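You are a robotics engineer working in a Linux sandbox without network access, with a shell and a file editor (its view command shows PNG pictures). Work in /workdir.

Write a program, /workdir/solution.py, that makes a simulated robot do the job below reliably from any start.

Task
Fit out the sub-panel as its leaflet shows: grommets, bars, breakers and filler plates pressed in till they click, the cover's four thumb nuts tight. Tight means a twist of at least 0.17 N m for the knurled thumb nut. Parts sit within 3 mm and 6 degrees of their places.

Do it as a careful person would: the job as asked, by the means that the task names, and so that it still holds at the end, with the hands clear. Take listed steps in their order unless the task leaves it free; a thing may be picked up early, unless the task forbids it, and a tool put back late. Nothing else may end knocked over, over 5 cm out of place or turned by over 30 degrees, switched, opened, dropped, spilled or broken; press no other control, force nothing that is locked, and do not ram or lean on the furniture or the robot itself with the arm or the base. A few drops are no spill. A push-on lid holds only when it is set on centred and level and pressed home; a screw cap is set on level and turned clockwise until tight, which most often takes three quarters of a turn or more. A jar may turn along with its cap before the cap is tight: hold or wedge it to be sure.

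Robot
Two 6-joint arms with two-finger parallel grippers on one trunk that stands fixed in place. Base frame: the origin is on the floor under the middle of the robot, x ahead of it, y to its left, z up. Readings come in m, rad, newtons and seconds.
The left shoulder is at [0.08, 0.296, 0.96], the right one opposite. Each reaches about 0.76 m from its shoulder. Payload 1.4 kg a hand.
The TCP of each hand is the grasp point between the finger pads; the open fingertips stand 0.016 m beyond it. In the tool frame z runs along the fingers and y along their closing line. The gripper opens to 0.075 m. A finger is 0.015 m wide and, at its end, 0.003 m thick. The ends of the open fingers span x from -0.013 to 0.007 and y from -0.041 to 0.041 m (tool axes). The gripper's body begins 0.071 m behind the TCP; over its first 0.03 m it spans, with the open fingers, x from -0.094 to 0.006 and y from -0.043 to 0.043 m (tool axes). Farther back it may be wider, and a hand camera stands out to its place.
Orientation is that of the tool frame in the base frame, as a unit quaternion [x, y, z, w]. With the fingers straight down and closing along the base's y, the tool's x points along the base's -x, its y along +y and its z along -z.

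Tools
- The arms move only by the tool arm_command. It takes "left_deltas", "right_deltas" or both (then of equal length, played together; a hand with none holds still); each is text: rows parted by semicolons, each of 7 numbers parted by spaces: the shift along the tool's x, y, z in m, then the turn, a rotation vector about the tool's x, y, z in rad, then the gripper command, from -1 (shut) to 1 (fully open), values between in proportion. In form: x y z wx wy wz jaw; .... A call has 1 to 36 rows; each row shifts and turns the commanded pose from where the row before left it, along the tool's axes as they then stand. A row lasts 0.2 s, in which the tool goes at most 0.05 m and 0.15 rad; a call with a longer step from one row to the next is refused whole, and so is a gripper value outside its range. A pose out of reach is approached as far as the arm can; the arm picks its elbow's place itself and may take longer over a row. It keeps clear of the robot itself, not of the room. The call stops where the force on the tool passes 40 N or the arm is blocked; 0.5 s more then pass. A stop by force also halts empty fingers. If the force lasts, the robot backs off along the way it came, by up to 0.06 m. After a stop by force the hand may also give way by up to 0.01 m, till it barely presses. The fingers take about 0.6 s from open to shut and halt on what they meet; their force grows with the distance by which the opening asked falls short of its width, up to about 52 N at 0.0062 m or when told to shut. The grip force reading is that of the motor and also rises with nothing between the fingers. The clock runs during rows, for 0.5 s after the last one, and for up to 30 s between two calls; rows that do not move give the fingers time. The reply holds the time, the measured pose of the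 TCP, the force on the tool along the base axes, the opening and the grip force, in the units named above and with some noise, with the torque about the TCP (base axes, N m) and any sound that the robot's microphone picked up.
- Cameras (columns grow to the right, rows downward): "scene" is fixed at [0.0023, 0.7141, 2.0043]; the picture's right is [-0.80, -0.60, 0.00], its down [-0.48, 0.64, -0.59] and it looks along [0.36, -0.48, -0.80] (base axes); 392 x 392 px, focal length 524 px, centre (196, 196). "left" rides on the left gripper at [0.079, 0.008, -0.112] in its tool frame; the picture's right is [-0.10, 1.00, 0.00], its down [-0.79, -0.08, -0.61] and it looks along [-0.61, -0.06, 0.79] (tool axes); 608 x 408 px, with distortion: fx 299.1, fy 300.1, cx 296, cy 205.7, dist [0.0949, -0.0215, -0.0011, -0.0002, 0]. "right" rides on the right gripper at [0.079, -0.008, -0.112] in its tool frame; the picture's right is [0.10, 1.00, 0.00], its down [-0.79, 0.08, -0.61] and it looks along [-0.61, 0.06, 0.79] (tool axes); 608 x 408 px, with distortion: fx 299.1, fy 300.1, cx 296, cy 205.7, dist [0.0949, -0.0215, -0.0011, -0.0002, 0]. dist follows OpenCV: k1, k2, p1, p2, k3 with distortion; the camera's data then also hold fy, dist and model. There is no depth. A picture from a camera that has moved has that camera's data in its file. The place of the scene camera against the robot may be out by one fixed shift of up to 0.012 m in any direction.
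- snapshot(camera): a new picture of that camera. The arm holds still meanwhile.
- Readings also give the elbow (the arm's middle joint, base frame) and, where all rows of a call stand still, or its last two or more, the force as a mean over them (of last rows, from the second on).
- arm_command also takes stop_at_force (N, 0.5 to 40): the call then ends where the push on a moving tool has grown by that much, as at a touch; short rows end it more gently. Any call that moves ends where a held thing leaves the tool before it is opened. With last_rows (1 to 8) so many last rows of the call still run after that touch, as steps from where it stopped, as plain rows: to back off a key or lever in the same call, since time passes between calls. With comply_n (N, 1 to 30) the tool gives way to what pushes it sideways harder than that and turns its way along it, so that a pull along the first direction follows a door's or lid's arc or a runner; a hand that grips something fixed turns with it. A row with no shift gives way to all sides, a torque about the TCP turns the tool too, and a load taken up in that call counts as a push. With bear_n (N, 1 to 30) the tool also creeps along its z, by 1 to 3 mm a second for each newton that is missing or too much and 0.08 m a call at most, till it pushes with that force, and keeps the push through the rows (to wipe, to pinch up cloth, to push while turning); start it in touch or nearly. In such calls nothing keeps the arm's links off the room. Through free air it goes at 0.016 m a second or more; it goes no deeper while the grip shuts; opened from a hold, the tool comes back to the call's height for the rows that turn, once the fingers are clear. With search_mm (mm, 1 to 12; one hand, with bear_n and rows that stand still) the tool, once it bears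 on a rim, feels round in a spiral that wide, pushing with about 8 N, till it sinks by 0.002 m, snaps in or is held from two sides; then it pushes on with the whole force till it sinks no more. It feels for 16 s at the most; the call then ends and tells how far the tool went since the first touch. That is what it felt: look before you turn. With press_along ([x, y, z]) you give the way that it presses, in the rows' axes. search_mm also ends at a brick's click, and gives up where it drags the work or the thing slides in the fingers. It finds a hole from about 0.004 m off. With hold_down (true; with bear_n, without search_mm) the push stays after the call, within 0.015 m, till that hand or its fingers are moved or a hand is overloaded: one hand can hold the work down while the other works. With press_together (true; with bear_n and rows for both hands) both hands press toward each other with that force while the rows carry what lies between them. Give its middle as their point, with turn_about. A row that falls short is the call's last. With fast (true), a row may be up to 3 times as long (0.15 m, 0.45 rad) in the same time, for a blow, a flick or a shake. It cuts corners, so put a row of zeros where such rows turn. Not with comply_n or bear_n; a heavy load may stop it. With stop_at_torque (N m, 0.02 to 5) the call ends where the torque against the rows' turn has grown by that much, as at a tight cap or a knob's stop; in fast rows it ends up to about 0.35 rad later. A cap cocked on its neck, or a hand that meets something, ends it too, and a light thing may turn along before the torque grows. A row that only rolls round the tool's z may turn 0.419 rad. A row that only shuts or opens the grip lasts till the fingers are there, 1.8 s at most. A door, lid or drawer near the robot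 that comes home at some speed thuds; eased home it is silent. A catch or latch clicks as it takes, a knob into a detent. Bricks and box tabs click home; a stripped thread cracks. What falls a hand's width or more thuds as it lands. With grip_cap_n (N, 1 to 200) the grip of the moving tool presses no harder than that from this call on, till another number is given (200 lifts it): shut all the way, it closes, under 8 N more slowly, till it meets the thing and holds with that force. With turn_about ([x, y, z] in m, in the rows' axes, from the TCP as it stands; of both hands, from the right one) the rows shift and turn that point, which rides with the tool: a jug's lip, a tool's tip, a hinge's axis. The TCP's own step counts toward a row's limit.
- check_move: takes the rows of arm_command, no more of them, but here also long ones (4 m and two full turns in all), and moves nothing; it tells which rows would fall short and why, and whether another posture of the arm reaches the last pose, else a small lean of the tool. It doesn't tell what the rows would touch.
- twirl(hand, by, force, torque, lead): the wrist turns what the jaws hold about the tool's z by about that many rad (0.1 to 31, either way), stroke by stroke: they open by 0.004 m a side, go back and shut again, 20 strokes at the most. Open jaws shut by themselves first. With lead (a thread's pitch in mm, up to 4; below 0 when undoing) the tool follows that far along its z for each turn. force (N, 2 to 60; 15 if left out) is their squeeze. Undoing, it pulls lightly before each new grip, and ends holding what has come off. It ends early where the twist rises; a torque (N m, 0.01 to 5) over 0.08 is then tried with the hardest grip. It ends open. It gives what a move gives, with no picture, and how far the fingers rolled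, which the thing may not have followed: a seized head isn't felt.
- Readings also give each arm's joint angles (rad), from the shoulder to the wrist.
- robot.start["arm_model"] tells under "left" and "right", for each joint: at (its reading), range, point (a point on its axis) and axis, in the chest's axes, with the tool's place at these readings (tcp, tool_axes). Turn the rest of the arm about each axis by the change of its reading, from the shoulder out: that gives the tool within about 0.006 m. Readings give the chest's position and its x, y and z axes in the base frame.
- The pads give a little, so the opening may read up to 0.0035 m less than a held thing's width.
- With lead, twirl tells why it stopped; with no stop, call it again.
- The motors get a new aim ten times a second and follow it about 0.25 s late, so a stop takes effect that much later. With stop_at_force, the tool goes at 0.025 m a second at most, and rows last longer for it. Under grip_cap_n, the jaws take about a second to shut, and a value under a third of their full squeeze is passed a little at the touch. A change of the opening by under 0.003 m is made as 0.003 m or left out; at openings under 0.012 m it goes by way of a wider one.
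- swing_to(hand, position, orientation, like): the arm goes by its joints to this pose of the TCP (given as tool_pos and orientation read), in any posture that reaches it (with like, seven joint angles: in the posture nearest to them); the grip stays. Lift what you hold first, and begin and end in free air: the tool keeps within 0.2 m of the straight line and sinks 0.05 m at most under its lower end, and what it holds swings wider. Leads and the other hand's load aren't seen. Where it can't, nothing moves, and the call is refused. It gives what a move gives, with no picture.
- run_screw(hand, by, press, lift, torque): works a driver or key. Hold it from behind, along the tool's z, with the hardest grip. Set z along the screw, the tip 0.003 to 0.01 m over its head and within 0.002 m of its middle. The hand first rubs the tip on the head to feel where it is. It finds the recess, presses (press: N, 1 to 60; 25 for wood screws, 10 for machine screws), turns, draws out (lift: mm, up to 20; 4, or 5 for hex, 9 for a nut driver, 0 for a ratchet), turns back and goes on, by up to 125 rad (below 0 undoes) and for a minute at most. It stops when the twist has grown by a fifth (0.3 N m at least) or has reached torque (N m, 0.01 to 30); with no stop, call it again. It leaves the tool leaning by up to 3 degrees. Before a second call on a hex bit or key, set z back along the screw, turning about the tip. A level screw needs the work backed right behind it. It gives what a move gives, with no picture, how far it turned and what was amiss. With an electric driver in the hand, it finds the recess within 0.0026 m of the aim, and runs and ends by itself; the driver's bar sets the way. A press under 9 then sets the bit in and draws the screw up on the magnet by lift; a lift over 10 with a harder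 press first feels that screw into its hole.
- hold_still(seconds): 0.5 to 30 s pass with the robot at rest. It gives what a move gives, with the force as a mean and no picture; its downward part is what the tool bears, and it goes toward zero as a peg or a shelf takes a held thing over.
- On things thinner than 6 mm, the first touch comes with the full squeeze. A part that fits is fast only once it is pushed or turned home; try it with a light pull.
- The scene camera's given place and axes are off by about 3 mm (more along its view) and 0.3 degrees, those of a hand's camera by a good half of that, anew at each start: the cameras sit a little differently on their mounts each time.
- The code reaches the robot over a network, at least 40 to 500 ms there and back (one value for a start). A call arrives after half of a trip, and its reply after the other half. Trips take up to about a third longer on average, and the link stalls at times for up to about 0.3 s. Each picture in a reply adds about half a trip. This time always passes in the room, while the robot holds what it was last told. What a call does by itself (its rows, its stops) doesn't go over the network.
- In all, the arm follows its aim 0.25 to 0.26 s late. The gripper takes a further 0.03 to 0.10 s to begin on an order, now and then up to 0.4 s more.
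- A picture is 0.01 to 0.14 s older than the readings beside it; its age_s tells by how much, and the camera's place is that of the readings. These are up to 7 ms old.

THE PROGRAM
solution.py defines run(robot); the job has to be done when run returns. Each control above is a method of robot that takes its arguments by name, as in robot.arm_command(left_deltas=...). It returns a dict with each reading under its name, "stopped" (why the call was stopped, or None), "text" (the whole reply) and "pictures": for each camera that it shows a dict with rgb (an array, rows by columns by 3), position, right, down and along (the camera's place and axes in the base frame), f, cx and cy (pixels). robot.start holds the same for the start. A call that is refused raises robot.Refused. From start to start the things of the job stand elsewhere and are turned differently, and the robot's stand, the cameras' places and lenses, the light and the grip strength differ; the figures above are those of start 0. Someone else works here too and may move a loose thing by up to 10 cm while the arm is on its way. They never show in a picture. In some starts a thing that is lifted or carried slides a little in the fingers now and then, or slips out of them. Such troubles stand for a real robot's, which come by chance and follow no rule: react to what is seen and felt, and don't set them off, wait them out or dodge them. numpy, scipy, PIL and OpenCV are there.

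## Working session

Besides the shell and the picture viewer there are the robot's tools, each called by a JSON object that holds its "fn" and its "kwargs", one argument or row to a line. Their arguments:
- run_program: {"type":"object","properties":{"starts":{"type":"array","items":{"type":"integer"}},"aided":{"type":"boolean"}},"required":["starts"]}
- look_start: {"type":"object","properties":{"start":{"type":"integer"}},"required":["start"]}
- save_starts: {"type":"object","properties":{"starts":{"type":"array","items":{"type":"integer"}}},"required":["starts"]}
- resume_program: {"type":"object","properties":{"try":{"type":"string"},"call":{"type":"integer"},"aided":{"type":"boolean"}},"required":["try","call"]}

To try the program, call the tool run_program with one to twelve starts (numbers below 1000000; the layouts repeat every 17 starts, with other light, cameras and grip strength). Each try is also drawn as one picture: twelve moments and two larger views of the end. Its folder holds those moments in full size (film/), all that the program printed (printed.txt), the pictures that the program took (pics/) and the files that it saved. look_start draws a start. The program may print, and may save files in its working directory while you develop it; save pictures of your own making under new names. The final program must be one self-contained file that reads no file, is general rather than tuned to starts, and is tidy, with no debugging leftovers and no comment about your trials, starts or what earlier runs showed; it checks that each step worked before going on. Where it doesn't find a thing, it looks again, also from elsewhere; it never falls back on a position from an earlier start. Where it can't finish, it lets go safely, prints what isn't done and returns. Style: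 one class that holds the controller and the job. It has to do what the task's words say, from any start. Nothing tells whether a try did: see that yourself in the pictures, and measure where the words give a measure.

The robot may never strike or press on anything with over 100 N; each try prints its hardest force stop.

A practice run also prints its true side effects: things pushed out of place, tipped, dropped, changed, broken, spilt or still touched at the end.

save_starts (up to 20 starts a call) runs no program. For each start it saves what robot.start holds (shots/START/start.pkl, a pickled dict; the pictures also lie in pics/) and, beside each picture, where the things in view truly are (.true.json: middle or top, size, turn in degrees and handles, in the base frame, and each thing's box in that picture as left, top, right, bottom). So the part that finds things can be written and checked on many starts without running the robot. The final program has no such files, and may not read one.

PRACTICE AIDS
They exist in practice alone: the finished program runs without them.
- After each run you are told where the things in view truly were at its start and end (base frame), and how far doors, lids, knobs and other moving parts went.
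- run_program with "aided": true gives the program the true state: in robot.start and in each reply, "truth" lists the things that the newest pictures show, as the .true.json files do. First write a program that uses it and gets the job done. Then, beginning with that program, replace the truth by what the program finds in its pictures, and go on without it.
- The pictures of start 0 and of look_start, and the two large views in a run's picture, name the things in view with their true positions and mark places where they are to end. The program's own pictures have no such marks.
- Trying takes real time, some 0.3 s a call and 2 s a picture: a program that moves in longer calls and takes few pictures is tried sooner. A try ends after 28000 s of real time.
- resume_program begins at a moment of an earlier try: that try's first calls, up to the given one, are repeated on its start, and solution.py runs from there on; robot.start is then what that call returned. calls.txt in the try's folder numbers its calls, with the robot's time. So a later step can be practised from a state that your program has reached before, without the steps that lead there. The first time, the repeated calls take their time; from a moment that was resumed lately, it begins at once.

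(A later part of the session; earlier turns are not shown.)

```bash
cd /workdir; cat src/i_act.py
```

```text
    # ------------------------------------------------------------ looking

    def survey(self, attempt=0):
        """Look over the table with both hands, calibrate the arms on the panel and find the parts."""
        views = []
        for hand in self.hands if not attempt else ():
            self.fit_mount(self.view_of(hand, self.robot.start['pictures'][hand.name]))
        for hand in self.hands:
            if hand.astray:
                self.regain(hand)
            hand.jaw = -1
            self.move(hand, [self.home(hand)])
        for hand in self.hands:
            for heading, reach, height, lean in SURVEY:
                heading = np.radians(heading - 10 * attempt) * hand.side
                at = 0.06 + reach * np.cos(heading), 0.3 * hand.side + reach * np.sin(heading), height
                self.move(hand, [self.joints(hand, aimed(at, heading, np.radians(lean)))])
                views.append(self.snapshot(hand))
            self.move(hand, [self.home(hand)])
        for view in views:
            found = self.spot_panel(view)
            if found:
                self.panel = view.pose @ found.T
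                self.sight_panel(view, found)
        if self.panel is None:
            raise Setback('the panel does not show')
        for doubt in (0.04, 0.015):
            self.calibrate()
            self.sightings = []
            for view in views:
                self.check_panel(self.locate(view), doubt)
        self.calibrate()
        for view in views: keep(self, view, 'survey')  #dbg
        self.bounds = [(BACKDROP, self.panel), (CLUTTER, self.panel)]
        self.search(6, views=views)
        self.bounds.pop()
        for _ in range(2):
            if any(map(self.missing, KINDS.values())):
                self.search(4, views=views)
        self.lay_out()

    def check_panel(self, view, doubt=0.0):
        """Sight the panel where a view shows it, allowing for so much doubt about the way the camera points."""
        back = inv(view.pose)
        problem = view, PANEL, back @ self.panel, [(model, back @ T) for model, T in self.scene()[2:]]
        found = fit(*problem)
        if doubt and found and found.score < 0.5:
            found = seek(*problem, stiffness(0.006, doubt, inv(self.panel) @ view.pose @ frame((0, 0, -0.05))))
        if found and found.score > 0.45 and found.count > 250:
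            self.sight_panel(view, found)
        return found

    def look(self, hand, tag=''):
        """A new picture; where it shows the panel, it adds to the calibration."""
        self.carry()
        view, count = self.snapshot(hand), len(self.sightings)
        found = self.check_panel(view)
        if len(self.sightings) > count:
            off = twist(inv(self.panel) @ view.pose @ found.T)  #dbg
            self.calibrate()
            self.locate(view)
            self.carry()
            log(f'   panel {found.score:.2f} {found.count}', (off * 1000).round(1), (twist(inv(self.panel) @ view.pose @ found.T) * 1000).round(1))  #dbg
        keep(self, view, tag)  #dbg
        return view

    def vantages(self, hand, spot, distances):
        """Clear postures that have a spot in the free half of the picture, and the camera's pose at each."""
        toward = np.arctan2(*(spot - hand.arm.links[0])[[Y, X]])
        heading, lean, roll, ahead = grid(toward + np.radians([-60, -30, 0, 30, 60]), np.radians([-20, 0, 18, 36, 54, 72]),
                                          np.radians([-100, -50, 0, 50, 100]), distances).T
        tools = aimed(spot, heading, lean, roll) @ frame(np.outer(ahead, (0.25, 0, -1)) - (0.045, 0, 0))
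        postures = self.joints(hand, tools)
        high = put(tools, np.vstack([WRIST.corners, PAD]))[..., Z].min(1) > TABLE_Z + 0.1
        postures = postures[high & (slack(hand.arm, postures) > 0.15)]
        postures = postures[self.room_along(hand, postures) > 0.012] if len(postures) else postures
        return postures, self.tool(hand, postures) @ self.camera_mount(hand)

    def in_sight(self, camera, spots, without=None):
        """Which of these spots a camera at this pose would see."""
        back = inv(camera)
        P = put(back, spots)
        rays = P / np.maximum(P[:, 2:], 1e-3)
        framed = (np.abs(rays[:, :2]) < (0.85, 0.58)).all(1) & ((rays[:, Y] < -0.17) | (np.abs(rays[:, X]) > 0.25 + 0.6 * rays[:, Y]))
        framed[framed] = cast([(model, back @ T) for model, T in self.scene(without)[1:]], rays[framed]).depth > P[framed, Z] - 0.003
        return framed

    def search(self, count, near=None, views=None):
        """Look for the parts that are not known, about a spot or all over, wherever the given views show the least."""
        log('SEARCH', count, near, [k.name for k in KINDS.values() if self.missing(k)])  #dbg
        spots = put(self.panel, grid(np.arange(-0.54, 0.55, 0.02), np.arange(-0.24, 0.21, 0.02), [-0.012]))
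        reach = np.min([norm((spots - hand.arm.links[0])[:, :2]) for hand in self.hands], 0)
        spots = spots[(gaps(self.scene()[1:], spots) > 0.008) & (reach < 0.76) & (spots[:, X] > 0.18)]
        need = np.ones(len(spots)) if near is None else np.exp(-(norm((spots - near)[:, :2]) / 0.12) ** 2)
        views = [] if views is None else views

        def shown(camera, spots):
            return self.in_sight(camera, spots) * (0.28 / norm(spots - camera[:3, 3])).clip(0, 0.9) ** 2

        for view in views:
            need *= 1 - shown(view.pose, spots)
        for _ in range(count):
            spot = spots[self.random.choice(len(spots), p=need ** 4 / (need ** 4).sum())]
            some = spots[self.random.choice(len(spots), 150, p=need ** 2 / (need ** 2).sum())]
            options = [(hand, *option) for hand in self.hands if not hand.held
                       for option in zip(*self.vantages(hand, spot, (0.14, 0.22, 0.3)))]
            options = [options[i] for i in self.random.permutation(len(options))[:60]]
            if options:
                hand, posture, _ = max(options, key=lambda option: shown(option[2], some).sum())
                with suppress(NoRoom):
                    self.rest(self.other(hand))
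                    hand.jaw = -1
                    self.travel(hand, posture)
                    views.append(self.look(hand, 'search'))
                    need *= 1 - shown(views[-1].pose, spots)
            need *= 1 - 0.5 * (norm(spots - spot) < 0.04)
        self.find_parts(views)

    def carry(self):
        for hand in self.hands:
            if hand.held:
                hand.held.pose = self.tool(hand) @ inv(hand.grip.tool)

    def held_pose(self, view, hand, tool, shift, turn):
        """Fit the held part to a view, from a grip and with so much sliding and turning between the pads."""
        part, mount = hand.held, self.camera_mount(hand)
        others = hand_shapes(hand.width, inv(mount), PALM) + self.around(view, part.pose, part)
        prior = stiffness((shift, 0.0004, shift), (0.01, turn, 0.01), tool @ frame(PAD))
        return seek(view, part.kind.model, inv(tool @ mount), others, prior)

    def fit_held(self, view, hand):
        """See how a part sits in the fingers. Depth is hard to judge, so it takes strong signs to believe that it has slid."""
        mount, best = self.camera_mount(hand), None
        for spreads in ((0.0005, 0.04) if hand.grip.seen else (0.0015, 0.012), (0.005, 0.02), (0.007, 0.25)):
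            found = self.held_pose(view, hand, hand.grip.tool, *spreads)
            if found:  #dbg
                log(f'   held {found.score:.2f} {found.count}', (twist(inv(hand.grip.tool @ frame(PAD)) @ inv(mount @ found.T) @ frame(PAD)) * 1000).round(1))  #dbg
            if found and found.score > (best.score + 0.1 if best else 0.3):
                best = found
            if best and best.score > 0.5:
                break
        if best:
            hand.grip.tool, hand.grip.seen = inv(mount @ best.T), hand.grip.seen or best.score > 0.4
            self.carry()
        return bool(best)

    def check_ends(self, view, hand):
        """A breaker's ends look much alike from afar: make sure that the held one is the right way round."""
        tools = about(Z, np.array([0, np.pi])) @ hand.grip.tool
        fits = [self.held_pose(view, hand, tool, 0.002, 0.02) for tool in tools]
        log('   ends', [round((found.good - 0.35).sum()) for found in fits if found])  #dbg
        if all(fits) and (fits[1].good - 0.35).sum() > (fits[0].good - 0.35).sum() + 5:
            hand.grip.tool, hand.grip.seen = tools[1], False
            self.carry()
            raise Setback('the breaker is held end for end')

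    # ------------------------------------------------------------ taking, handing over and standing a part

    def take(self, hand, part, grip):
        """Bring the fingers round a part and shut them; if they miss it, they open and withdraw."""
        pad = grip.tool @ frame(PAD)
        if self.reach(hand, part.pose @ grip.tool):
            off = twist(inv(part.pose @ pad) @ self.tool(hand) @ frame(PAD)) * (1, 0, 1, 0, 1, 0)
            self.set_jaw(hand, 0, grip_cap_n=200)
            log(f'   closed {hand.width * 1000:.1f} of {grip.width * 1000:.1f}', self.reading[hand.name + '_grip_force'])  #dbg
            if -0.0045 < hand.width - grip.width < 0.002 + 1.5 * grip.extra:
                hand.held, hand.grip = part, NS(**{**vars(grip), 'tool': pad @ untwist(off) @ frame(-PAD), 'seen': False, 'lay': part.pose})
                return True
            self.set_jaw(hand, max(hand.width, grip.width + grip.extra) + 0.012)
        self.withdraw(hand)
        return False

    def check_hold(self, hand):
        if hand.held and hand.width < hand.grip.width - 0.006:
            self.forget(hand.held)
            hand.held, self.lost = None, self.tool(hand)[:3, 3]
            raise Setback('the part has left the fingers')

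    def let_go(self, hand, spare):
        self.carry()
        hand.held = None
        self.set_jaw(hand, hand.grip.width + hand.grip.extra + spare)

    def pick(self, plan):
        """Check a part by eye and take it, unless it turns out to lie otherwise than was planned for."""
        hand, part, grip = plan.hand, plan.part, plan.grip
        part.pose, hand.jaw = plan.pose, min(1, 2 * (grip.width + grip.extra + 0.01) / FULL_OPENING - 1)
        self.rest(self.other(hand))
        tools = part.pose @ grip.tool @ frame(np.outer((0.06, 0.04, 0.02, 0), -UP))
        postures = self.joints(hand, lifted(tools, (TABLE_Z + 0.105 - tools[:, Z, 3]).clip(0.02 * np.arange(4), 0.1)))
        self.travel(hand, postures[np.minimum(slack(hand.arm, postures) / 10, self.room_along(hand, postures)).clip(-1, 0.012).argmax()])
        view, spot = self.look(hand, 'pick'), put(part.pose, part.kind.middle)
        if not self.review(view, part):
            return self.search(2, spot, [view])
        if self.identify(view, part) or self.ease(hand, part.pose[None], subset(grip, None), self.obstacles(part)) < 0.5 * plan.ease:
            return
        if not self.take(hand, part, grip):
            self.forget(part)
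            self.lost = spot
            raise Setback('the fingers missed the part')
        self.withdraw(hand)
        if not grip.extra:
            self.fit_held(self.look(hand, 'held'), hand)

    def hand_over(self, hand, step):
        taker, part, grip = self.other(hand), hand.held, step.grip
        self.rest(taker)
        self.travel(hand, self.joints(hand, step.pose @ hand.grip.tool))
        self.carry()
        self.set_jaw(taker, grip.width + 0.012)
        self.travel(taker, self.joints(taker, self.way_out(taker, part.pose @ grip.tool)[1]))
        view = self.look(taker, 'offer')
        others = hand_shapes(hand.width, inv(view.pose) @ self.tool(hand), PALM)
        found = seek(view, part.kind.model, inv(view.pose) @ part.pose, others, stiffness(0.003, 0.025, frame(part.kind.middle)))
        if found: log(f'   offered {found.score:.2f} {found.count}', (twist(inv(part.pose) @ view.pose @ found.T) * 1000).round(1))  #dbg
        if found and found.score > 0.3:
            part.pose = view.pose @ found.T
        if not self.take(taker, part, grip):
            raise Setback('the other hand missed the part')
        self.let_go(hand, 0.012)
        self.withdraw(hand)
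        self.rest(hand)
        self.fit_held(self.look(taker, 'taken'), taker)

    def stand(self, hand, step):
        T = step.pose @ hand.grip.tool
        self.rest(self.other(hand))
        self.travel(hand, self.raised(hand, T, 0.05))
        self.slide(hand, lifted(T, 0.005))
        self.settle(hand, lifted(T, 0.005), 0.002)
        self.slide(hand, lifted(T, -0.003), 0.004, free=False)
        part = hand.held
        self.let_go(hand, 0.01)
        part.pose = frame((put(part.pose, part.kind.middle) - put(step.pose, part.kind.middle)) * (1, 1, 0)) @ step.pose
        self.withdraw(hand)
        self.recheck(self.look(hand, 'stood'), part)

    def put_down(self, hand, shapes=()):
        """Lay the held part on a free place that is clear of these shapes: in a way it can rest, else as it is held."""
        part, kind = hand.held, hand.held.kind
        held = [frame(turn=twist(aimed((0, 0, 0), 0, lean) @ inv(hand.grip.tool))[3:]) @ frame(-kind.middle) for lean in (0, 0.5)]
        lay = frame(turn=twist(hand.grip.lay)[3:]) @ frame(-kind.middle)
        for rests in ([lay] if hand.grip.extra else [rest.pose for rest in kind.rests], held):
            rests = [NS(pose=lifted(T, -put(T, kind.skin)[:, Z].min())) for T in rests]
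            poses = np.concatenate([np.zeros((0, 4, 4))] + [poses for rest in rests for poses in self.stages(part, rest)])
            poses = poses[gaps(shapes, put(poses, kind.skin), 0.04).min(1) > 0.03]
            score = self.ease(hand, poses, subset(hand.grip, None), self.obstacles(part))
            if score.any():
                return self.stand(hand, NS(pose=poses[score.argmax()]))
        raise Setback('there is no place to lay the part')

    def holder(self):
        return next((hand for hand in self.hands if hand.held), None)

    def choose(self, task, parts):
        """The best way to pick up one of some parts for a task, with as few changes of grip as will do."""
        plan = NS(value=0, ease=0)
        for every, depth, enough in ((False, 0, 0.3), (False, 1, 0.1), (False, 2, 0.02), (True, 1, 0.02), (True, 2, 0)):
            plan = max([plan] + [self.best_pick(part, task, depth, every) for part in parts], key=lambda plan: plan.value)
            if plan.value > enough:
                break
        if plan.value: log(f'pick {task.kind.name} {plan.hand.name} depth {depth} value {plan.value:.2f} then {plan.step.how} ease {plan.ease:.2f}', put(plan.pose, task.kind.middle).round(3))  #dbg
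        return plan

    def bring(self, task):
        """Get a part for a task into a hand, held so that it can be seated; gives the hand and the seat."""
        for tries in range(16):
            hand = self.holder()
            if hand is None:
                parts = [part for part in self.loose() if part.kind is task.kind]
                plan = self.choose(task, parts)
                if plan.ease > 0.15 or not self.free(parts, task):
                    if not plan.value:
                        raise NoWay(f'no {task.kind.name} within reach')
                    self.pick(plan)
                continue
            if hand.held.kind is not task.kind or hand.grip.extra:
                self.put_down(hand)
                continue
            memo = {}
            for depth in range(3):
                (value,), (step,) = self.prospects(hand, hand.held, subset(hand.grip, None), task, depth, memo)
                if value > 0.1 * 0.4 ** depth * 0.6 ** tries:
                    break
            log(f'{step.how} {hand.name} depth {depth} value {value:.2f}')  #dbg
            if not value:
                self.put_down(hand)
            elif step.how == 'seat':
                return hand, inv(self.panel) @ step.pose
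            else:
                self.hand_over(hand, step) if step.how == 'hand over' else self.stand(hand, step)
        raise Setback('the part was not brought to its seat')
```

```bash
cd /workdir; cat src/i_free.py src/k_run.py
```

```text
    # ------------------------------------------------------------ freeing a part that no hand can take as it lies

    def square_pick(self, part):
        return self.best_pick(part, None, 0, False)

    def rough_pick(self, part, count=9000):
        """A grip that meets its faces askew, which is good enough to lay a part elsewhere."""
        grips, own, best = grips_of(part.kind.name, True), [(part.kind.model, np.eye(4))], NS(value=0)
        grips, skew = subset(grips, self.random.integers(len(grips.tool), size=count)), self.random.uniform(-1, 1, (count, 3))
        skew *= (0.4, 0, 0.45)
        grips.tool = self.random.choice(spins(part.kind), count) @ grips.tool @ frame(PAD, skew) @ frame(-PAD)
        grips.extra, grips.worth = 0.018 * norm(skew), grips.worth * (1 - norm(skew) / 0.6).clip(0)
        for hand in self.hands:
            ease = self.ease(hand, part.pose[None], grips, self.obstacles(part))[0]
            for k in np.argsort(-ease * grips.worth)[:300]:
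                grip = subset(grips, k)
                pads = PAD_POINTS + np.multiply.outer((-0.5, 0.5), [(0, grip.width - 0.004, 0)]) - 0.0015 * UP
                opened = HAND_POINTS + min(grip.width + grip.extra + 0.01, FULL_OPENING) * HAND_SPREAD
                if (ease[k] * grip.worth > max(best.value, 0.05) and (gaps(own, put(grip.tool, pads)) < 0).sum(1).min() > 5
                        and gaps(own, put(grip.tool, opened)).min() > 0.002):
                    best = NS(value=ease[k] * grip.worth, hand=hand, part=part, grip=grip, ease=ease[k], pose=part.pose)
        return best

    def outlets(self, part):
        """Headings and lengths of the clear straight ways that bring a part to where it can be taken."""
        things, grips, skin = self.obstacles(part), grips_of(part.kind.name), put(part.pose, part.kind.skin)
        least, lengths = min(gaps(things[1:], skin).min(), 0.006) - 0.002, np.arange(0.01, 0.28, 0.01)
        for heading in twist(self.panel)[5] + np.radians(np.arange(0, 360, 22.5)):
            shifts = np.outer(lengths, about(Z, heading)[:3, X])
            clear = (gaps(things[1:], skin + shifts[:, None]).min(1) > least) & (self.inside(skin.mean(0) + shifts) > -0.04)
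            for i in range(1, np.cumprod(clear).sum(), 2):
                poses = frame(shifts[i]) @ part.pose @ spins(part.kind)[::1 if part.kind.turns else 3]
                if any(self.ease(hand, poses, grips, things).max() > 0.45 for hand in self.hands):
                    yield heading, lengths[i] + 0.01 * clear[min(i + 1, len(clear) - 1)]
                    break

    def pushers(self, sticks):
        """What can push: each hand's fingertips, or else the end of a stick that it can pick up."""
        for hand in self.hands:
            for width in () if sticks else (0, 0.011):
                yield NS(hand=hand, width=width, points=FINGER_TIPS + width * TIPS_SPREAD, mount=np.eye(4), ease=1, pick=None)
            for stick in sticks:
                grips, poses = grips_of(stick.kind.name, True), stick.pose @ spins(stick.kind)
                grips = subset(grips, put(grips.tool, PAD)[:, X] > 0.033)
                ease = self.ease(hand, poses, grips, self.obstacles(stick))
                able = np.argsort(-ease.max(0) * grips.worth)[:np.count_nonzero(ease.max(0) > 0.3)]
                for k in able[np.unique(grips.way[able], return_index=True)[1]]:
                    pick = NS(hand=hand, part=stick, grip=subset(grips, k), ease=ease[:, k].max(), pose=poses[ease[:, k].argmax()])
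                    yield NS(hand=hand, width=grips.width[k], points=put(STICK, stick.kind.skin), mount=STICK @ grips.tool[k],
                             ease=pick.ease * grips.worth[k], pick=pick)

    def best_push(self, part, sticks=()):
        """The stroke that promises best to push a part to where it can be taken."""
        best, outlets, skin, fronts = NS(value=0), list(self.outlets(part)), put(part.pose, part.kind.skin), {}
        for pusher in self.pushers(sticks) if outlets else ():
            hand, key = pusher.hand, pusher.points.tobytes()
            things = [thing for thing in self.obstacles(part) if not (pusher.pick and thing[1] is pusher.pick.part.pose)]
            fronts[key] = fronts.get(key) or pushing_poses(pusher.points, np.ptp(skin[:, Z]))
            for heading, length in outlets:
                way, middle = about(Z, heading)[:3, X], put(part.pose, part.kind.middle)
                behind = middle + way * (((skin - middle) @ way).min() - 0.006)
                poses = frame((*behind[:2], skin[:, Z].min())) @ about(Z, heading) @ fronts[key][0]
                score = self.varied(fronts[key][1]) * pusher.ease * 0.1 / (0.1 + length)
                for run in np.linspace(0, length + 0.006, 2 + int(length / 0.02)):
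                    poses, score = poses[score > best.value], score[score > best.value]
                    moved = frame(way * run) @ poses
                    postures = self.joints(hand, moved @ pusher.mount)
                    cap = np.sqrt(np.minimum(slack(hand.arm, postures) / 0.25, 1).clip(0)) * (moved[:, Z, :3] @ pusher.mount[:3, Z] < -0.2)
                    if not cap.any():
                        break
                    room = np.minimum(self.arm_room(hand, postures[cap > 0], things, pusher.width),
                                      gaps(things, put(moved[cap > 0], pusher.points)).min(1))
                    cap[cap > 0] *= np.interp(room, (0.0005, 0.003, 0.006), (0, 0.7, 1))
                    score = np.minimum(score, cap * pusher.ease * 0.1 / (0.1 + length))
                    share = (run / (length + 0.006)) ** 0.7 * (run > min(length, 0.03))
                    if score.max() * share > best.value:
                        best = NS(**vars(pusher), value=score.max() * share, part=part, start=poses[score.argmax()], shift=way * run)
        return best

    def swept(self, plan):
        """The shapes for which a plan needs room."""
        if not hasattr(plan, 'shift'):
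            return hand_shapes(plan.grip.width + plan.grip.extra + 0.01, plan.pose @ plan.grip.tool)
        shapes = self.swept(plan.pick) if plan.pick else []
        for move in frame(np.linspace(0, plan.shift, 2 + int(norm(plan.shift) / 0.015))):
            shapes += hand_shapes(plan.width, move @ plan.start @ plan.mount) + [(plan.part.kind.model, move @ plan.part.pose)]
        return shapes

    def push(self, plan):
        """Look closely at a part, push it along and look for it again."""
        hand, part, spot = plan.hand, plan.part, put(plan.part.pose, plan.part.kind.middle)
        log(f'PUSH {part.kind.name} {hand.name} value {plan.value:.2f}', spot.round(3), plan.shift.round(3), 'stick' if plan.pick else plan.width)  #dbg
        self.rest(self.other(hand))
        postures, cameras = self.vantages(hand, spot, (0.08, 0.14, 0.22))
        views = [self.in_sight(camera, put(part.pose, part.kind.few[:, :3]), part).mean() / norm(camera[:3, 3] - spot) for camera in cameras]
        if any(views):
            hand.jaw = -1
            self.travel(hand, postures[np.argmax(views)])
            view = self.look(hand, 'push')
            if not self.review(view, part):
                return self.search(2, spot, [view])
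        start, mount = frame((put(part.pose, part.kind.middle) - spot) * (1, 1, 0)) @ plan.start, plan.mount
        if plan.pick:
            self.pick(plan.pick)
            if not hand.held:
                return
            mount = STICK @ hand.grip.tool
        else:
            self.set_jaw(hand, plan.width)
        if self.reach(hand, start @ mount):
            for shift in np.linspace(0, plan.shift, 2 + int(norm(plan.shift) / 0.015))[1:]:
                self.slide(hand, frame(shift) @ start @ mount, 0.005)
                log('   pushed', (self.miss(hand, frame(shift) @ start @ mount) * 1000).round(1))  #dbg
                if norm(self.miss(hand, frame(shift) @ start @ mount)) > 0.012:
                    break
            part.pose = frame(shift * (1 - 0.006 / norm(shift))) @ part.pose
        self.withdraw(hand)
        if hand.held:
            self.put_down(hand, [(part.kind.model, part.pose)])
        self.forget(part)
        self.search(3, put(part.pose, part.kind.middle))

    def set_aside(self, plan, shapes=()):
        """Pick up a part as planned and lay it somewhere clear of these shapes."""
        log('ASIDE', plan.part.kind.name, plan.hand.name, f'value {plan.value:.2f} extra {plan.grip.extra * 1000:.0f}', put(plan.pose, plan.part.kind.middle).round(3))  #dbg
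        self.pick(plan)
        if self.holder():
            self.put_down(self.holder(), shapes)

    def alone(self, planner, part, *more):
        """A plan made as if no other parts lay about."""
        known, self.parts = self.parts, [part, *more, *(other for other in self.parts if other.fitted)]
        plan, self.parts = planner(part), known
        return plan

    def make_room(self, plan):
        """Move one of the parts that are in the way of a plan; False if none can be moved."""
        shapes, used = self.swept(plan), (plan.part, getattr(plan, 'pick', None) and plan.pick.part)
        others = [part for part in self.loose() if not any(part is own for own in used)]
        rooms = [gaps(shapes, put(part.pose, part.kind.skin)).min() for part in others]
        for i in np.argsort(rooms)[:np.count_nonzero(np.less(rooms, 0.008))]:
            for planner in (self.square_pick, self.rough_pick):
                aside = planner(others[i])
                if aside.value > 0.05:
                    self.set_aside(aside, shapes)
                    return True
        return False

    def free(self, parts, task=None):
        """Take one step toward getting at one of these parts, by the simplest means; False if none is of use."""
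        sticks = [part for part in self.loose() if part.kind.name.endswith('bar') and not any(part is own for own in parts)]
        for part in parts if task else ():
            plan = self.alone(lambda part: self.choose(task, [part]), part)
            if plan.ease > 0.3 and self.make_room(plan):
                return True
        means = [(self.rough_pick, self.set_aside, []), (self.best_push, self.push, [])]
        for planner, act, more in means + [(lambda part: self.best_push(part, sticks), self.push, sticks)] * bool(sticks):
            plan = max(map(planner, parts), key=lambda plan: plan.value, default=NS(value=0))
            if plan.value:
                act(plan)
                return True
            if any(plan.value and self.make_room(plan) for plan in (self.alone(planner, part, *more) for part in parts)):
                return True
        return False

    def gather(self):
        """Fetch the parts that lie out of reach while there is still a loose bar to do it with."""
        for _ in range(12):
            if self.holder() or not self.free([part for part in self.loose() if not self.alone(self.square_pick, part).value]):
                break

    # ------------------------------------------------------------ the job

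    def recover(self):
        """After a setback: get the hands free and under control, and look for what was lost."""
        for hand in self.hands:
            if hand.astray:
                self.regain(hand, 0.01)
            with suppress(Setback):
                self.check_hold(hand)
        if all(hand.held for hand in self.hands):
            self.let_go(self.hands[0], 0.012)
            self.withdraw(self.hands[0])
        if self.lost is not None:
            spot, self.lost = self.lost, None
            self.search(3, spot)

    def step(self, task):
        """One try at a step of the leaflet; True if it is done."""
        nut = next((part for part in self.parts if part.fitted and norm((part.pose - self.panel @ task.seat)[:3, 3]) < 0.005), None)
        if task.kind.name == 'thumb nut' and nut:
            return self.wind(nut)
        if task.kind.name == 'neutral bar':
            self.gather()
        hand, seat = self.bring(task)
        checkpoint(self, 'brought')  #dbg
        if {'thumb nut': self.start_nut, 'cover': self.lay_cover}.get(task.kind.name, self.push_home)(hand, seat):
            return task.kind.name != 'thumb nut' or self.step(task)
        self.failures.append(self.panel @ seat @ hand.grip.tool)
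        return False

    def do(self, task):
        """Try a step of the leaflet in ever more different ways; True if it is done."""
        trouble, self.failures = None, []
        for self.mishaps in range(7):
            try:
                if self.mishaps:
                    self.recover()
                if isinstance(trouble, NoWay):
                    if self.mishaps > 1:
                        family = next(family for family in FAMILIES if task.kind in family)
                        self.parts = [part for part in self.parts if part.fitted or self.mishaps < 4 and part.kind not in family]
                    self.search(8 if self.mishaps == 1 else 12)
                if self.holder() and self.mishaps in (2, 5):
                    self.put_down(self.holder())
                trouble = None
                if self.step(task):
                    return True
                log('FAILED', task.place)  #dbg
            except (Setback, self.robot.Refused) as setback:
                log('SETBACK', task.place, setback)  #dbg
                trouble = setback
        return False

    def prepare(self):
        """Survey the table, from other places if that fails; False if the panel is not found."""
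        for attempt in range(3):
            with suppress(Setback, self.robot.Refused):
                self.survey(attempt)
                return True
        return False

    def clear_away(self):
        """Lay down what is still held and take the hands out of the way."""
        for hand in self.hands * 3:
            with suppress(Setback, self.robot.Refused):
                self.lost = None
                self.recover()
                if hand.held:
                    self.put_down(hand)
                self.rest(hand)

    def work(self):
        """Follow the leaflet as far as it goes; gives the steps that are not done."""
        undone = list(LEAFLET)
        if self.prepare():
            while undone and self.do(undone[0]):
                undone.pop(0)
            self.clear_away()
        return undone


def run(robot):
    undone = Job(robot).work()
    print('Not done: ' + ', '.join(f'{task.kind.name} ({task.place})' for task in undone) if undone else 'The panel is fitted out.')
```

```bash
cd /workdir; cat src/j_seat.py; cat src/c_models.py
```

```text
    # ------------------------------------------------------------ seating a part

    def seen_pose(self, view, thing, pose, at, spread):
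        """Where a view shows a fixed thing (None: the panel), judged at one place on it."""
        back = inv(view.pose)
        others = [(model, back @ T) for model, T in self.scene(thing)[1 if thing else 2:]]
        found = fit(view, thing.kind.model if thing else PANEL, back @ pose, others, stiffness(spread, 0.004, at), (5, 3, 2, 1.5))
        if found: log(f'   local {found.score:.2f} {found.count}', (twist(inv(pose @ at) @ view.pose @ found.T @ at) * 1000).round(1))  #dbg
        return view.pose @ found.T if found and found.score > 0.45 and found.count > 80 else pose

    def sight_seat(self, hand, seat):
        """Look at the held part and at its seat (given on the panel); gives the tool's pose that would seat it."""
        view = self.look(hand, 'hover')
        if not self.fit_held(view, hand):
            raise Setback('the part does not show in the fingers')
        if hand.held.kind.name.endswith('breaker'):
            self.check_ends(view, hand)
        panel = self.seen_pose(view, None, self.panel, seat, 0.001)
        for cover in self.parts if hand.held.kind.name == 'filler plate' else ():
            if cover.kind.name == 'cover':
                at = inv(cover.pose) @ self.panel @ seat
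                shift = put(inv(panel) @ self.seen_pose(view, cover, cover.pose, at, 0.0015), at[:3, 3]) - seat[:3, 3]
                seat = frame(shift * (0.3, 1, 0)) @ seat
        return panel @ seat @ hand.grip.tool

    def hover(self, hand, seat):
        """Bring the held part as near over its seat as it can go untouched; gives the tool's pose that would seat it."""
        part, heights, sides = hand.held, np.arange(0.11, 0.011, -0.002), np.outer((0, 0.003, -0.003), self.panel[:3, X])
        poses = lifted(frame(sides)[:, None] @ self.panel @ seat, heights)
        room = gaps(self.scene(part)[1:], put(poses, part.kind.skin)).min(-1)
        clear = np.cumprod(room > 0.004, 1).sum(1)
        side = np.argmax(clear + (3, 0, 0))
        high, low = heights[clear[0] - 1] + 0.003, heights[clear[side] - 1]
        self.rest(self.other(hand))
        self.travel(hand, self.raised(hand, lifted(self.panel @ seat @ hand.grip.tool, high), 0.02))
        for step in range(2):
            T = self.sight_seat(hand, seat)
            for height in (high, low)[:1 + step * bool(side)]:
                goal = lifted(frame(sides[side]) @ T, height)
                self.slide(hand, goal)
                self.settle(hand, goal, 0.001, self.foot(hand))
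        return T

    @staticmethod
    def foot(hand):
        return inv(hand.grip.tool)[:3, 3]

    def lower(self, hand, T):
        """Let the held part down over its place till a light push sinks it no more; gives its height."""
        point = self.foot(hand)
        lowest, stalls = self.miss(hand, T, point)[Z], 0
        trace = []  #dbg
        while stalls < 3 and lowest > -0.006:
            if stalls < 2:
                self.correct(hand, lifted(T, self.miss(hand, T, point)[Z] - 0.003 - 0.001 * stalls), point, 0, False)
            else:
                self.press(hand, T, np.outer((1, 2, 2), -UP), point)
            height = self.miss(hand, T, point)[Z]
            lowest, stalls = (height, 0) if height < lowest - 0.001 else (lowest, stalls + 1)
            trace.append(' '.join(map(str, (self.panel[:3, :3].T @ self.miss(hand, T, point) * 1000).round(1))) + ' |')  #dbg
        log('   down', len(trace), *trace[-2:])  #dbg
        return self.miss(hand, T, point)[Z]

    def wiggle(self, hand, T, sway):
        """Rub the held part round over its seat under a light load, so that it drops in where it is caught on a rim."""
        angle, size = np.arange(34) * 0.55, np.r_[np.linspace(0.25, 1, 30), 0.75, 0.5, 0.25, 0] * sway
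        self.press(hand, T, np.c_[size * np.cos(angle), size * np.sin(angle), np.full(34, -2.0)], self.foot(hand))
        log('   wiggled', (self.panel[:3, :3].T @ self.miss(hand, T, self.foot(hand)) * 1000).round(1))  #dbg
        return self.miss(hand, T, self.foot(hand))[Z]

    def enter(self, hand, seat, depth, sway):
        """Feel the held part into its seat; yields the tool's pose each time that it sinks to within a depth of it."""
        T, deflections = self.hover(hand, seat), 0
        for count, nudge in enumerate(NUDGES):
            if count:
                self.slide(hand, lifted(self.tool(hand), 0.008))
                T = self.sight_seat(hand, seat)
            aim = frame(self.panel[:3, :2] @ nudge) @ T
            self.settle(hand, lifted(aim, self.miss(hand, T, self.foot(hand))[Z]), 0.001, self.foot(hand), 5, 0.003)
            height = self.lower(hand, aim)
            for _ in range(3):
                if sway and height > -0.0005:
                    before, height = height, self.wiggle(hand, aim, sway)
                    if height < depth or height > before - 0.0015:
                        break
                    height = self.lower(hand, aim)
            miss = self.miss(hand, T, self.foot(hand))
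            if height < depth and norm(miss[:2]) < 0.005:
                yield frame(miss * (1, 1, 0)) @ T
            deflections += norm((miss - self.panel[:3, :2] @ nudge)[:2]) > 0.0045
            if deflections > 2:
                break

    def leave(self, hand, pose, spare):
        part = hand.held
        self.let_go(hand, spare)
        part.pose, part.fitted = pose, True
        self.withdraw(hand)
        return part

    def push_home(self, hand, seat):
        """Press the held part into its seat, ever harder till it clicks."""
        self.clicked, ramp = False, np.r_[np.linspace(0.1, 1, 10), 1, 1, 1, np.linspace(0.85, 0, 7)]
        depth = {'grommet': 0.006, 'filler plate': 0.003}.get(hand.held.kind.name, 0.004)
        for hardest, T in zip((25, 30, 36), self.enter(hand, seat, depth, SWAY)):
            for force in np.linspace(14, hardest, 3):
                try:
                    self.press(hand, T, np.outer(force * ramp, -UP), self.foot(hand))
                except Setback:
                    self.check_hold(hand)
                    self.regain(hand)
                log(f'   thrust {force:.0f}', (self.panel[:3, :3].T @ self.miss(hand, T, self.foot(hand)) * 1000).round(1), np.degrees(twist(inv(self.panel @ seat) @ self.tool(hand) @ inv(hand.grip.tool))[3:]).round(1), self.clicked)  #dbg
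                if self.clicked:
                    self.leave(hand, self.panel @ seat, 0.005)
                    return True
        return False

    def lay_cover(self, hand, seat):
        for _ in self.enter(hand, seat, 0.004, SWAY):
            cover = self.leave(hand, self.panel @ seat, 0.012)
            self.recheck(self.look(hand, 'laid'), cover)
            return True
        return False

    def start_nut(self, hand, seat):
        for _ in self.enter(hand, seat, 0.011, 0):
            self.leave(hand, self.panel @ seat, 0.012).turns = 0
            return True
        return False

    # ------------------------------------------------------------ winding a nut down

    def best_arc(self, nut):
        """The hand, and its poses in steps of 3 degrees clockwise, that turn a nut the farthest in one stroke."""
        grips, best = grips_of(nut.kind.name), NS(value=0)
        tools = lifted((nut.pose @ about(Z, np.radians(np.arange(0, -720, -3))))[:, None] @ grips.tool, 0.001)
        for hand in self.hands:
            postures = self.joints(hand, tools[:120])
            free = (slack(hand.arm, postures) > 0.08) & (tools[0, :, Z, Z] < -0.4)
            free[free] = self.arm_room(hand, postures[free], self.obstacles(nut), 0.038) > 0.0015
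            for bend, worth in ((0.8, 1), (0, 0.5)):
                run = np.zeros(len(grips.tool), int)
                for i, row in enumerate(np.tile(free & (postures[..., 2] > bend), (2, 1))):
                    run = np.minimum((run + 1) * row, 80)
                    value = run * worth * grips.worth * tools[0, :, Z, Z] ** 2
                    k = value.argmax()
                    if value[k] > best.value:
                        best = NS(value=value[k], hand=hand, tools=tools[i + 1 - run[k]:i + 1, k], grip=subset(grips, k))
        if best.value < 1:
            raise Setback('no hand can turn the nut')
        return best

    def grip_nut(self, hand, T, point, squeeze):
        self.settle(hand, T, 0.0012, point, tries=5)
        self.set_jaw(hand, 0, grip_cap_n=squeeze)
        log(f'   nut gripped {hand.width * 1000:.1f}')  #dbg
        if abs(hand.width - 0.023) > 0.003:
            raise Setback('the nut is not between the fingers')

    def twist_on(self, hand):
        """The twist on a nut, as both the wrist's lag and the reading show it."""
        lag = (hand.aim - hand.q - hand.bias - STICTION)[5] * SPRINGS[5] / -self.tool(hand)[Z, Z]
        if lag > 0.15: log(f'   twist {lag:.2f}/{hand.moment[Z]:.2f}')  #dbg
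        return min(lag, hand.moment[Z])

    def turn(self, hand, pieces, **options):
        """Turn the gripped nut along an arc, piece by piece; True as soon as it takes the full twist."""
        for piece in pieces:
            self.move(hand, self.joints(hand, piece), free=False, **options)
            if self.twist_on(hand) > TIGHT:
                return True
        return False

    def wind(self, nut):
        """Turn a nut down its stud stroke by stroke, till it takes the full twist."""
        arc = self.best_arc(nut)
        hand, point, limit, snug, tight = arc.hand, inv(arc.grip.tool)[:3, 3], max(9, nut.turns + 3), False, False
        log(f'   arc {hand.name} {len(arc.tools) * 3} lean {np.degrees(np.arccos(-arc.tools[0, Z, Z])):.0f}')  #dbg
        self.rest(self.other(hand))
        hand.jaw = 2 * 0.038 / FULL_OPENING - 1
        self.travel(hand, self.raised(hand, arc.tools[0], 0.04))
        at = inv(self.panel) @ nut.pose
        tools = frame(put(self.seen_pose(self.look(hand, 'nut'), None, self.panel, at, 0.001), at[:3, 3]) - nut.pose[:3, 3]) @ arc.tools
        self.settle(hand, lifted(tools[0], 0.02), 0.002, point)
        self.slide(hand, tools[0])
        while nut.turns < limit:
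            self.grip_nut(hand, tools[0], point, 35 if nut.turns < 5 and not snug else 200)
            if snug:
                tight, snug = self.turn(hand, tools[1:12, None]), False
            else:
                late = nut.turns + len(tools) / 120 > 5.3
                try:
                    pieces = np.array_split(tools[1:], late * len(tools) // 20 + 1)
                    snug = self.turn(hand, pieces, stop_at_torque=0.25 if late else 0.35) or nut.turns > 7
                except Setback:
                    snug = True
                log(f'   stroke {nut.turns:.1f}', hand.moment, ((hand.aim - hand.q) * 1000).round(), (self.miss(hand, tools[0], point) * 1000).round(1))  #dbg
            done = norm(twist(inv(tools) @ self.tool(hand))[:, 3:]).argmin()
            nut.turns += (done + 1) / 120
            self.set_jaw(hand, 0.038, grip_cap_n=200)
            if hand.astray:
                self.regain(hand)
            if tight:
                break
            self.move(hand, self.joints(hand, tools[done::-1]))
        self.withdraw(hand)
        log(f'   wound {nut.turns:.1f}', tight)  #dbg
        return tight
# ---------------------------------------------------------------- the things of the job

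TABLE_Z = 0.74
PANEL_HEIGHT = 21.8
PITCH, SLOT_Y, SLOT_Z = 26.2, 17.9, 10.1
HOLES = [(-75, 81), (0, 81), (75, 81)]
SEAT_X, SEAT_Y = 65, -64.1
STUDS = [(-147.2, -87.3), (147.2, 87.3), (147.2, -87.3), (-147.2, 87.3)]
RIM = 61.6


def ridge(axis, at, width, span, **options):
    """A rib or rail of the slots, at a place along an axis."""
    pts = [(at + s * half, t, z) for s in (-1, 1) for t in span for half, z in ((width / 2, SLOT_Z), (width / 2, 14.5), (0.9, 15.9))]
    return solid('black', np.array(pts)[:, [axis, 1 - axis, Z]], step=6, **options)


def panel_shape():
    """x runs to the right, y to the back, z up from the panel's floor."""
    solids = [box('steel', 330, 210, (-3.2, 0), step=8), box('board', 360, 236, (-PANEL_HEIGHT, -3.2), step=8),
              box('black', 271.2, (-22.4, 58.4), (0, SLOT_Z), step=5)]
    for s, paint in ((-1, 'white'), (1, 'green')):
        solids += [box('steel', (s * 162.4, s * 165), 210, (0, RIM), step=6), box('steel', 330, (s * 102.4, s * 105), (0, RIM), step=6),
                   ridge(Y, SLOT_Y + s * 36.6, 6.2, (-133, 133)),
                   box(paint, (s * SEAT_X - 50, s * SEAT_X + 50), (SEAT_Y - 12.9, SEAT_Y + 12.9), (0, 7.6), top=0.9, step=4)]
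    for x, y in STUDS:
        solids += [box('steel', np.sign(x) * np.array([132, 165]), np.sign(y) * np.array([72, 105]), (RIM - 2.4, RIM), step=3),
                   rod('metal', (x, y), 5, (RIM, RIM + 18.2), sides=12)]
    solids += [rod('hole', at, 21.6, (0, 0.1), sides=24) for at in HOLES]
    solids += [ridge(X, k * PITCH, 5.4, (SLOT_Y - 36, SLOT_Y + 36), edges=abs(k) == 5) for k in range(-5, 6)]
    for x in np.arange(-4.5, 5) * PITCH:
        solids.append(box('copper', (x - 6.2, x + 6.2), (24.7, 47.2), (SLOT_Z, SLOT_Z + 0.1), step=3))
    return shape(solids)


def finger_solids(side):
    """One finger in the tool's frame, with its pad on y = 0; rows are x, z and its inner and outer y."""
    pieces = [[(-5.7, 15, 0, 2.2), (6.6, 15, 0, 2.2), (7.9, -14, 0, 6.6), (-27, -14, 0, 6.6)],
              [(7.9, -14, 0, 6.6), (-27, -14, 0, 6.6), (8, -55, 2.9, 23.5), (-50, -55, 0, 23.5), (-46, -35, 0, 14)],
              [(8.5, -55, 2, 24), (-76, -46, 0, 24), (-60, -42, 0, 21), (9, -68, 2, 24), (-97, -68, 0, 24), (-97, -60, 0, 24)],
              [(-5.7, 15, 0, 2.2), (-27, -14, 0, 6.6), (-32.6, -14, 0, 7.5), (-46, -35, 0, 14), (-52, -35, 0, 14)]]
    return [solid('hand', [(x, side * y, z) for x, z, *ys in rows for y in ys], step=2, edges=i < 2)
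            for i, rows in enumerate(pieces)]


PANEL = panel_shape()
FINGERS = {side: shape(finger_solids(side)) for side in (-1, 1)}
PALM = shape([box('hand', (-94, 9), 92, (-101, -57), edges=False), rod('hand', (-44, 0), 58, (-165, -101), edges=False)])
TABLE = shape([box('wood', 2000, 2000, (-20, 0), edges=False)])
TRUNK = shape([box('hand', (-200, 161), 810, (793, 858)), box('hand', (-200, 110), 810, (0, 880)),
               *(rod('hand', (60, y), 146, (800, 1020), sides=8) for y in (-300, 300))])
BACKDROP = shape([box('board', 1200, (205, 500), (-20, 300), edges=False)])
CLUTTER = shape([box('board', 1200, (-250, 205), (-20, 60), edges=False)])
PANEL_DOTS = speckles(PANEL, 1600)
PANEL_DOTS = PANEL_DOTS[(PANEL_DOTS[:, 5] > 0.5) | (PANEL_DOTS[:, 4] < -0.5)]

# The hand as an obstacle and as points to keep clear; the farther from the fingertips, the more room a point needs.
CAMERA = put(about(Y, -0.657), grid((-14, 14), (-23, 23), (-14, 14))) + (88, 0, -124)
WRIST = shape([box('hand', (-95, 8), 89, (-101, -68)), PALM.solids[1], box('hand', (-80, -8), 80, (-200, -150)),
               solid('hand', CAMERA), box('hand', (-20, 85), 30, (-146, -120))])
BULK = shape([box('hand', (-112, 24), 130, (-245, -50), edges=False)])
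LIMBS = {1: shape([box('hand', 84, 84, (-42, 300), edges=False)]),
         2: shape([box('hand', (-92, 36), 76, (-36, 70), edges=False), box('hand', (-92, -24), 72, (70, 275), edges=False)]),
         3: shape([box('hand', 70, 76, (-35, 75), edges=False)])}
LIMB_POINTS = {2: np.array([(-0.058, 0, z) for z in (0.02, 0.08, 0.14, 0.2, 0.26)]), 3: np.array([(0, 0, 0), (0, 0, 0.04)])}
PAD = np.array([0, 0, 0.010])
FINGER_POINTS = np.vstack([shell(FINGERS[1].solids[::3], 0.004), shell(FINGERS[1].solids[1:3], 0.012)])
HAND_POINTS = np.vstack([FINGER_POINTS, FINGER_POINTS * (1, -1, 1), shell(WRIST.solids, 0.022), CAMERA / 1000])
HAND_SPREAD = np.outer(np.repeat([0.5, -0.5, 0], [len(FINGER_POINTS)] * 2 + [len(HAND_POINTS) - 2 * len(FINGER_POINTS)]), (0, 1, 0))
FINGER_TIPS, TIPS_SPREAD = (a[HAND_POINTS[:, Z] > -0.015] for a in (HAND_POINTS, HAND_SPREAD))
PAD_POINTS = np.array([(x, 0, z) for z in np.arange(15, -15, -1.5) for x in np.arange(6.6, -5.8 + (z - 15) * 0.73, -1.5)]) / 1000
BULK_POINTS = np.array([(-0.044, 0, z) for z in (-0.11, -0.165, -0.2)])
HAND_DOUBT = 0.035 * np.maximum(norm(HAND_POINTS - PAD) - 0.015, 0)


def hand_shapes(width, T=np.eye(4), body=WRIST):
    gap = (width if width > 0.001 else -0.0015) / 2
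    return [(FINGERS[side], T @ frame((0, side * gap, 0))) for side in (-1, 1)] + [(body, T)]


def hand_room(things, tools, widths):
    """The room between a list of (shape, pose) and the hand, at each of its poses and openings."""
    widths, room = np.broadcast_to(widths, len(tools)), np.zeros(len(tools))
    for some in np.array_split(np.arange(len(tools)), len(tools) // 120 + 1):
        pts = put(tools[some], HAND_POINTS + np.multiply.outer(widths[some], HAND_SPREAD))
        room[some] = (gaps(things, pts, 0.028) - HAND_DOUBT).min(-1)
    return room
```

```bash
cd /workdir; cat tools/dry.py; cat tools/par; cat tools/full.py; cat tools/sg; cat tools/r; cat tools/build.py; git -C /workdir status 2>/dev/null | head -3
```

```text
from dev import *
import resource
import dev; vars(dev)['seek']=lambda *a,**k:NS(score=0,count=0,T=np.eye(4))
class Dry(Job):
    def note(s,t): s.trace.append(t)
    def send(s,hand,aims,**o):
        aims=np.array(aims); sl=slack(hand.arm,aims)
        hand.aim=aims[-1].copy(); hand.q=hand.aim.copy()
        if not hand.held: hand.width=(hand.jaw+1)/2*FULL_OPENING
        s.carry()
    def move(s,hand,postures,step=0.04,free=True,**o):
        k=np.vstack([hand.q,postures]); path=np.vstack([np.linspace(a,b,2+int(np.abs(b-a).max()/0.05)) for a,b in zip(k,k[1:])])
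        who=[f.f_code.co_name for f in (sys._getframe(i) for i in range(1,5))]
        if who[0]=='travel':
            r=s.room_along(hand,path).min()
            if r<0.002: s.note('[%s room %.0f]'%(who[1],r*1000))
        sl=slack(hand.arm,path).min()
        if sl<-0.02: s.note('[%s/%s slack %.2f]'%(who[1],who[2],sl))
        s.send(hand,[k[-1]])
    def settle(s,hand,T,*a,**k): hand.q=s.joints(hand,T); hand.aim=hand.q.copy(); s.carry(); return 0
    def look(s,hand,tag=''): s.carry(); return NS(pose=s.tool(hand)@s.camera_mount(hand))
    def review(s,*a): return True
    def identify(s,*a): return False
    def recheck(s,*a): return 1
    def seen_pose(s,view,thing,pose,*a): return pose
    def search(s,*a,**k): pass
    def fit_held(s,view,hand): return True
    def check_ends(s,*a): pass
    def take(s,hand,part,grip):
        s.reach(hand,part.pose@grip.tool)
        hand.held,hand.grip=part,NS(**vars(grip),seen=False,lay=part.pose); hand.width=grip.width; hand.jaw=-1; r=s.random.normal(size=3)
        hand.grip.tool=grip.tool@frame(PAD)@frame((r[0]*0.001,0,r[1]*0.001),(0,r[2]*0.02,0))@frame(-PAD); s.carry(); return True
    def pick(s,plan): s.note('%s%02d%s'%(plan.hand.name[0],getattr(plan,'value',0)*99,'~' if plan.grip.extra else '')); Job.pick(s,plan)
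    def forget(s,part): pass
    def push(s,plan): s.note('<%s %s%s %.2f %s>'%(plan.part.kind.name[-4:],plan.hand.name[0],' stick' if plan.pick else int(plan.width*1000),plan.value,(plan.shift[:2]*1000).round())); Job.push(s,plan)
    def hand_over(s,hand,step): s.note('h'); Job.hand_over(s,hand,step)
    def stand(s,hand,step): s.note('s'); Job.stand(s,hand,step)
    def put_down(s,*a): s.note('P'); Job.put_down(s,*a)
    def push_home(s,hand,seat):
        T=s.hover(hand,seat); s.slide(hand,T); s.leave(hand,s.panel@seat,0.005); return True
    lay_cover=push_home
    def start_nut(s,hand,seat): return s.push_home(hand,seat)
    def wind(s,nut):
        a=s.best_arc(nut); s.note('a%d/%.0f'%(len(a.tools)*3,np.degrees(np.arccos(-a.tools[0,Z,Z])))); s.rest(s.other(a.hand)); a.hand.jaw=0
        s.travel(a.hand,s.joints(a.hand,lifted(a.tools[0],0.04))); return True
def loaded(s,cls=Dry):
    J=cls(NS(start=records(sorted(glob.glob(f'/workdir/runs/03[478]_start{s%100}'))[-1].split('/')[-1],'files')[0][2],Refused=KeyError)); J.panel,E,P=pickle.load(open(f'/workdir/data/lay_{s}.pkl','rb'))
    for h,e in zip(J.hands,E): h.errors=e; h.q=J.home(h); h.aim=h.q.copy()
    J.parts=[NS(kind=KINDS[n],pose=T,fitted=False) for n,T in P]; J.bounds=[(BACKDROP,J.panel)]; J.lay_out(); J.trace=[]
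    return J
def dry(s,tasks=range(19)):
    J=loaded(s); line=[]; t=time.process_time()
    for i,tk in enumerate(LEAFLET):
        J.trace=[]; c=[p for p in J.loose() if p.kind is tk.kind]
        if not c: J.parts.append(NS(kind=tk.kind,pose=J.panel@tk.seat,fitted=True)); line.append('%d:--'%i); continue
        try:
            if i not in tasks: raise StopIteration
            J.step(tk)
        except (Setback,StopIteration) as e:
            c=[J.holder().held] if J.holder() else c
            if i in tasks: J.note('FAIL(%s %s)'%(str(e)[:12],[put(p.pose,p.kind.middle).round(2)[:2].tolist() for p in c]))
            c[0].pose,c[0].fitted=J.panel@tk.seat,True
            for h in J.hands: h.held=None; h.q=J.home(h); h.aim=h.q.copy()
        if i in tasks: line.append('%d:%s'%(i,''.join(J.trace)))
    print(s,'%.0fs %dMB'%(time.process_time()-t,resource.getrusage(0).ru_maxrss//1000),*line,flush=True)
if __name__=='__main__':
    for s in eval(sys.argv[1]): dry(s,eval(sys.argv[2]) if len(sys.argv)>2 else range(19))
#!/bin/bash
# par script listA listB [args]
export OMP_NUM_THREADS=1 OPENBLAS_NUM_THREADS=1; cd /workdir/tools
timeout 560 python3 -u $1 "$2" $4 $5 > /tmp/a.txt 2>&1 & timeout 560 python3 -u $1 "$3" $4 $5 > /tmp/b.txt 2>&1; wait; cat /tmp/a.txt /tmp/b.txt
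import traceback
def trial(*a):
    try: trial_(*a)
    except Exception: log('CRASH',traceback.format_exc()); print('crash')
    import resource; log('mem',resource.getrusage(0).ru_maxrss//1000,'cpu',_time.process_time())
def trial_(robot,tasks,J=None):
    if J is None: J=Job(Recorder(robot)); J.survey()
    bad=[]
    for i in tasks:
        tk=LEAFLET[i]
        checkpoint(J,'task %d'%i)
        t=_time.process_time(); ok=J.do(tk); log('RESULT',i,tk.kind.name,tk.place,ok,'tries',J.mishaps+1,'cpu %.0f'%(_time.process_time()-t))
        if not ok:
            bad.append(i)
            if len(bad)>1 or i==12: break
            try:
                J.recover()
                if J.holder(): J.put_down(J.holder())
            except Setback: break
    J.clear_away()
    checkpoint(J,'end'); print('undone',bad)

def run(robot): trial(robot,range(19))
#!/usr/bin/env python3
# sg RUN task[,task..] | from to : compact log
import sys,glob,re
f=glob.glob(f'/workdir/runs/{sys.argv[1]}*/log.txt')[0]
L=[(int(m[1]),m[2]) for l in open(f) if (m:=re.match(r'\[(\d+) \d+\] (.*)',l))]
if len(sys.argv)>3: spans=[(int(sys.argv[2]),int(sys.argv[3]))]
else:
    spans=[]
    for t in sys.argv[2].split(','):
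        i=next(i for i,(n,s) in enumerate(L) if s.endswith('task '+t) and 'CHECK' in s)
        j=next((n for n,s in L[i:] if s.startswith('RESULT')),L[-1][0]); spans.append((L[i][0]+(t!='0')*0,j))
for a,b in spans:
    out=[];view=''
    for n,s in L:
        if not a<=n<=b: continue
        s=re.sub(r'\s+',' ',s.strip()).replace('[ ','[').replace(' ]',']')
        w=s.split()[0]
        if w=='view': view=s.split()[1]; continue
        if w in('settle','panel','held','local','recheck','wiggled','identify','CHECKPOINT','stroke','nut','twist','regain','reply:','offered','RESULT') or w=='thrust' and 'False' in s: continue
        if w=='travel':
            r=int(s.split('room')[1].split()[0])
            if r<-3: out.append(f'T{r}')
            continue
        if w=='closed':
            x=s.split(); 
            if abs(float(x[1])-float(x[3])+1.2)>3: out.append(f'closed {x[1]}/{x[3]}')
            continue
        if w=='down': s='dn '+s.split('|')[-2].strip()
        s=s.replace(' breaker','').replace('depth ','d').replace('value ','v').replace('then ','>').replace('thumb ','')
        s=re.sub(r'\[0?(-?0?\.\d{1,3})\d* (-?)0?(\.\d{1,3})\d* [\d.]+\]',r'(\1 \2\3)',s)
        if w=='SEARCH': s='SEARCH '+s.split()[1]
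        if w=='thrust': s='click'+s.split()[1]
        if w=='FORGET': s='FORGET'+s[6:]+' v'+view
        if w in('pick','SETBACK','FAILED','hand','stand','ASIDE'): s=f'\n{n} '+s
        out.append(s[:125])
    lines=' | '.join(out).replace(' | \n','\n').split('\n'); key=lambda l:re.sub(r'[-\d.]+','',l); prev=None;k=0
    for l in lines+['']:
        if key(l)==prev and l: k+=1; continue
        if k: print(f'    ... {k} more alike')
        k=0; prev=key(l)
        if l: print(l[:420])
#!/bin/bash
# run a script from stdin with dev imported
cd /workdir/tools; f=/workdir/tools/_tmp$$.py; (echo "from dev import *"; cat) > $f; python3 $f "$@"; rm $f
import glob,sys,re
src=''.join(open(f).read() for f in sorted(glob.glob('/workdir/src/[a-y]_*.py')))
def final():
    return ''.join(l for l in src.splitlines(True) if not l.rstrip().endswith('#dbg'))
if __name__=='__main__':
    if sys.argv[1:]==['final']: out=final()
    else: out=src+'\n'+open('/workdir/tools/dbg.py').read()+'\n'+(open(sys.argv[1]).read() if len(sys.argv)>1 else '')
    compile(out,'s','exec'); open('/workdir/solution.py','w').write(out)
```

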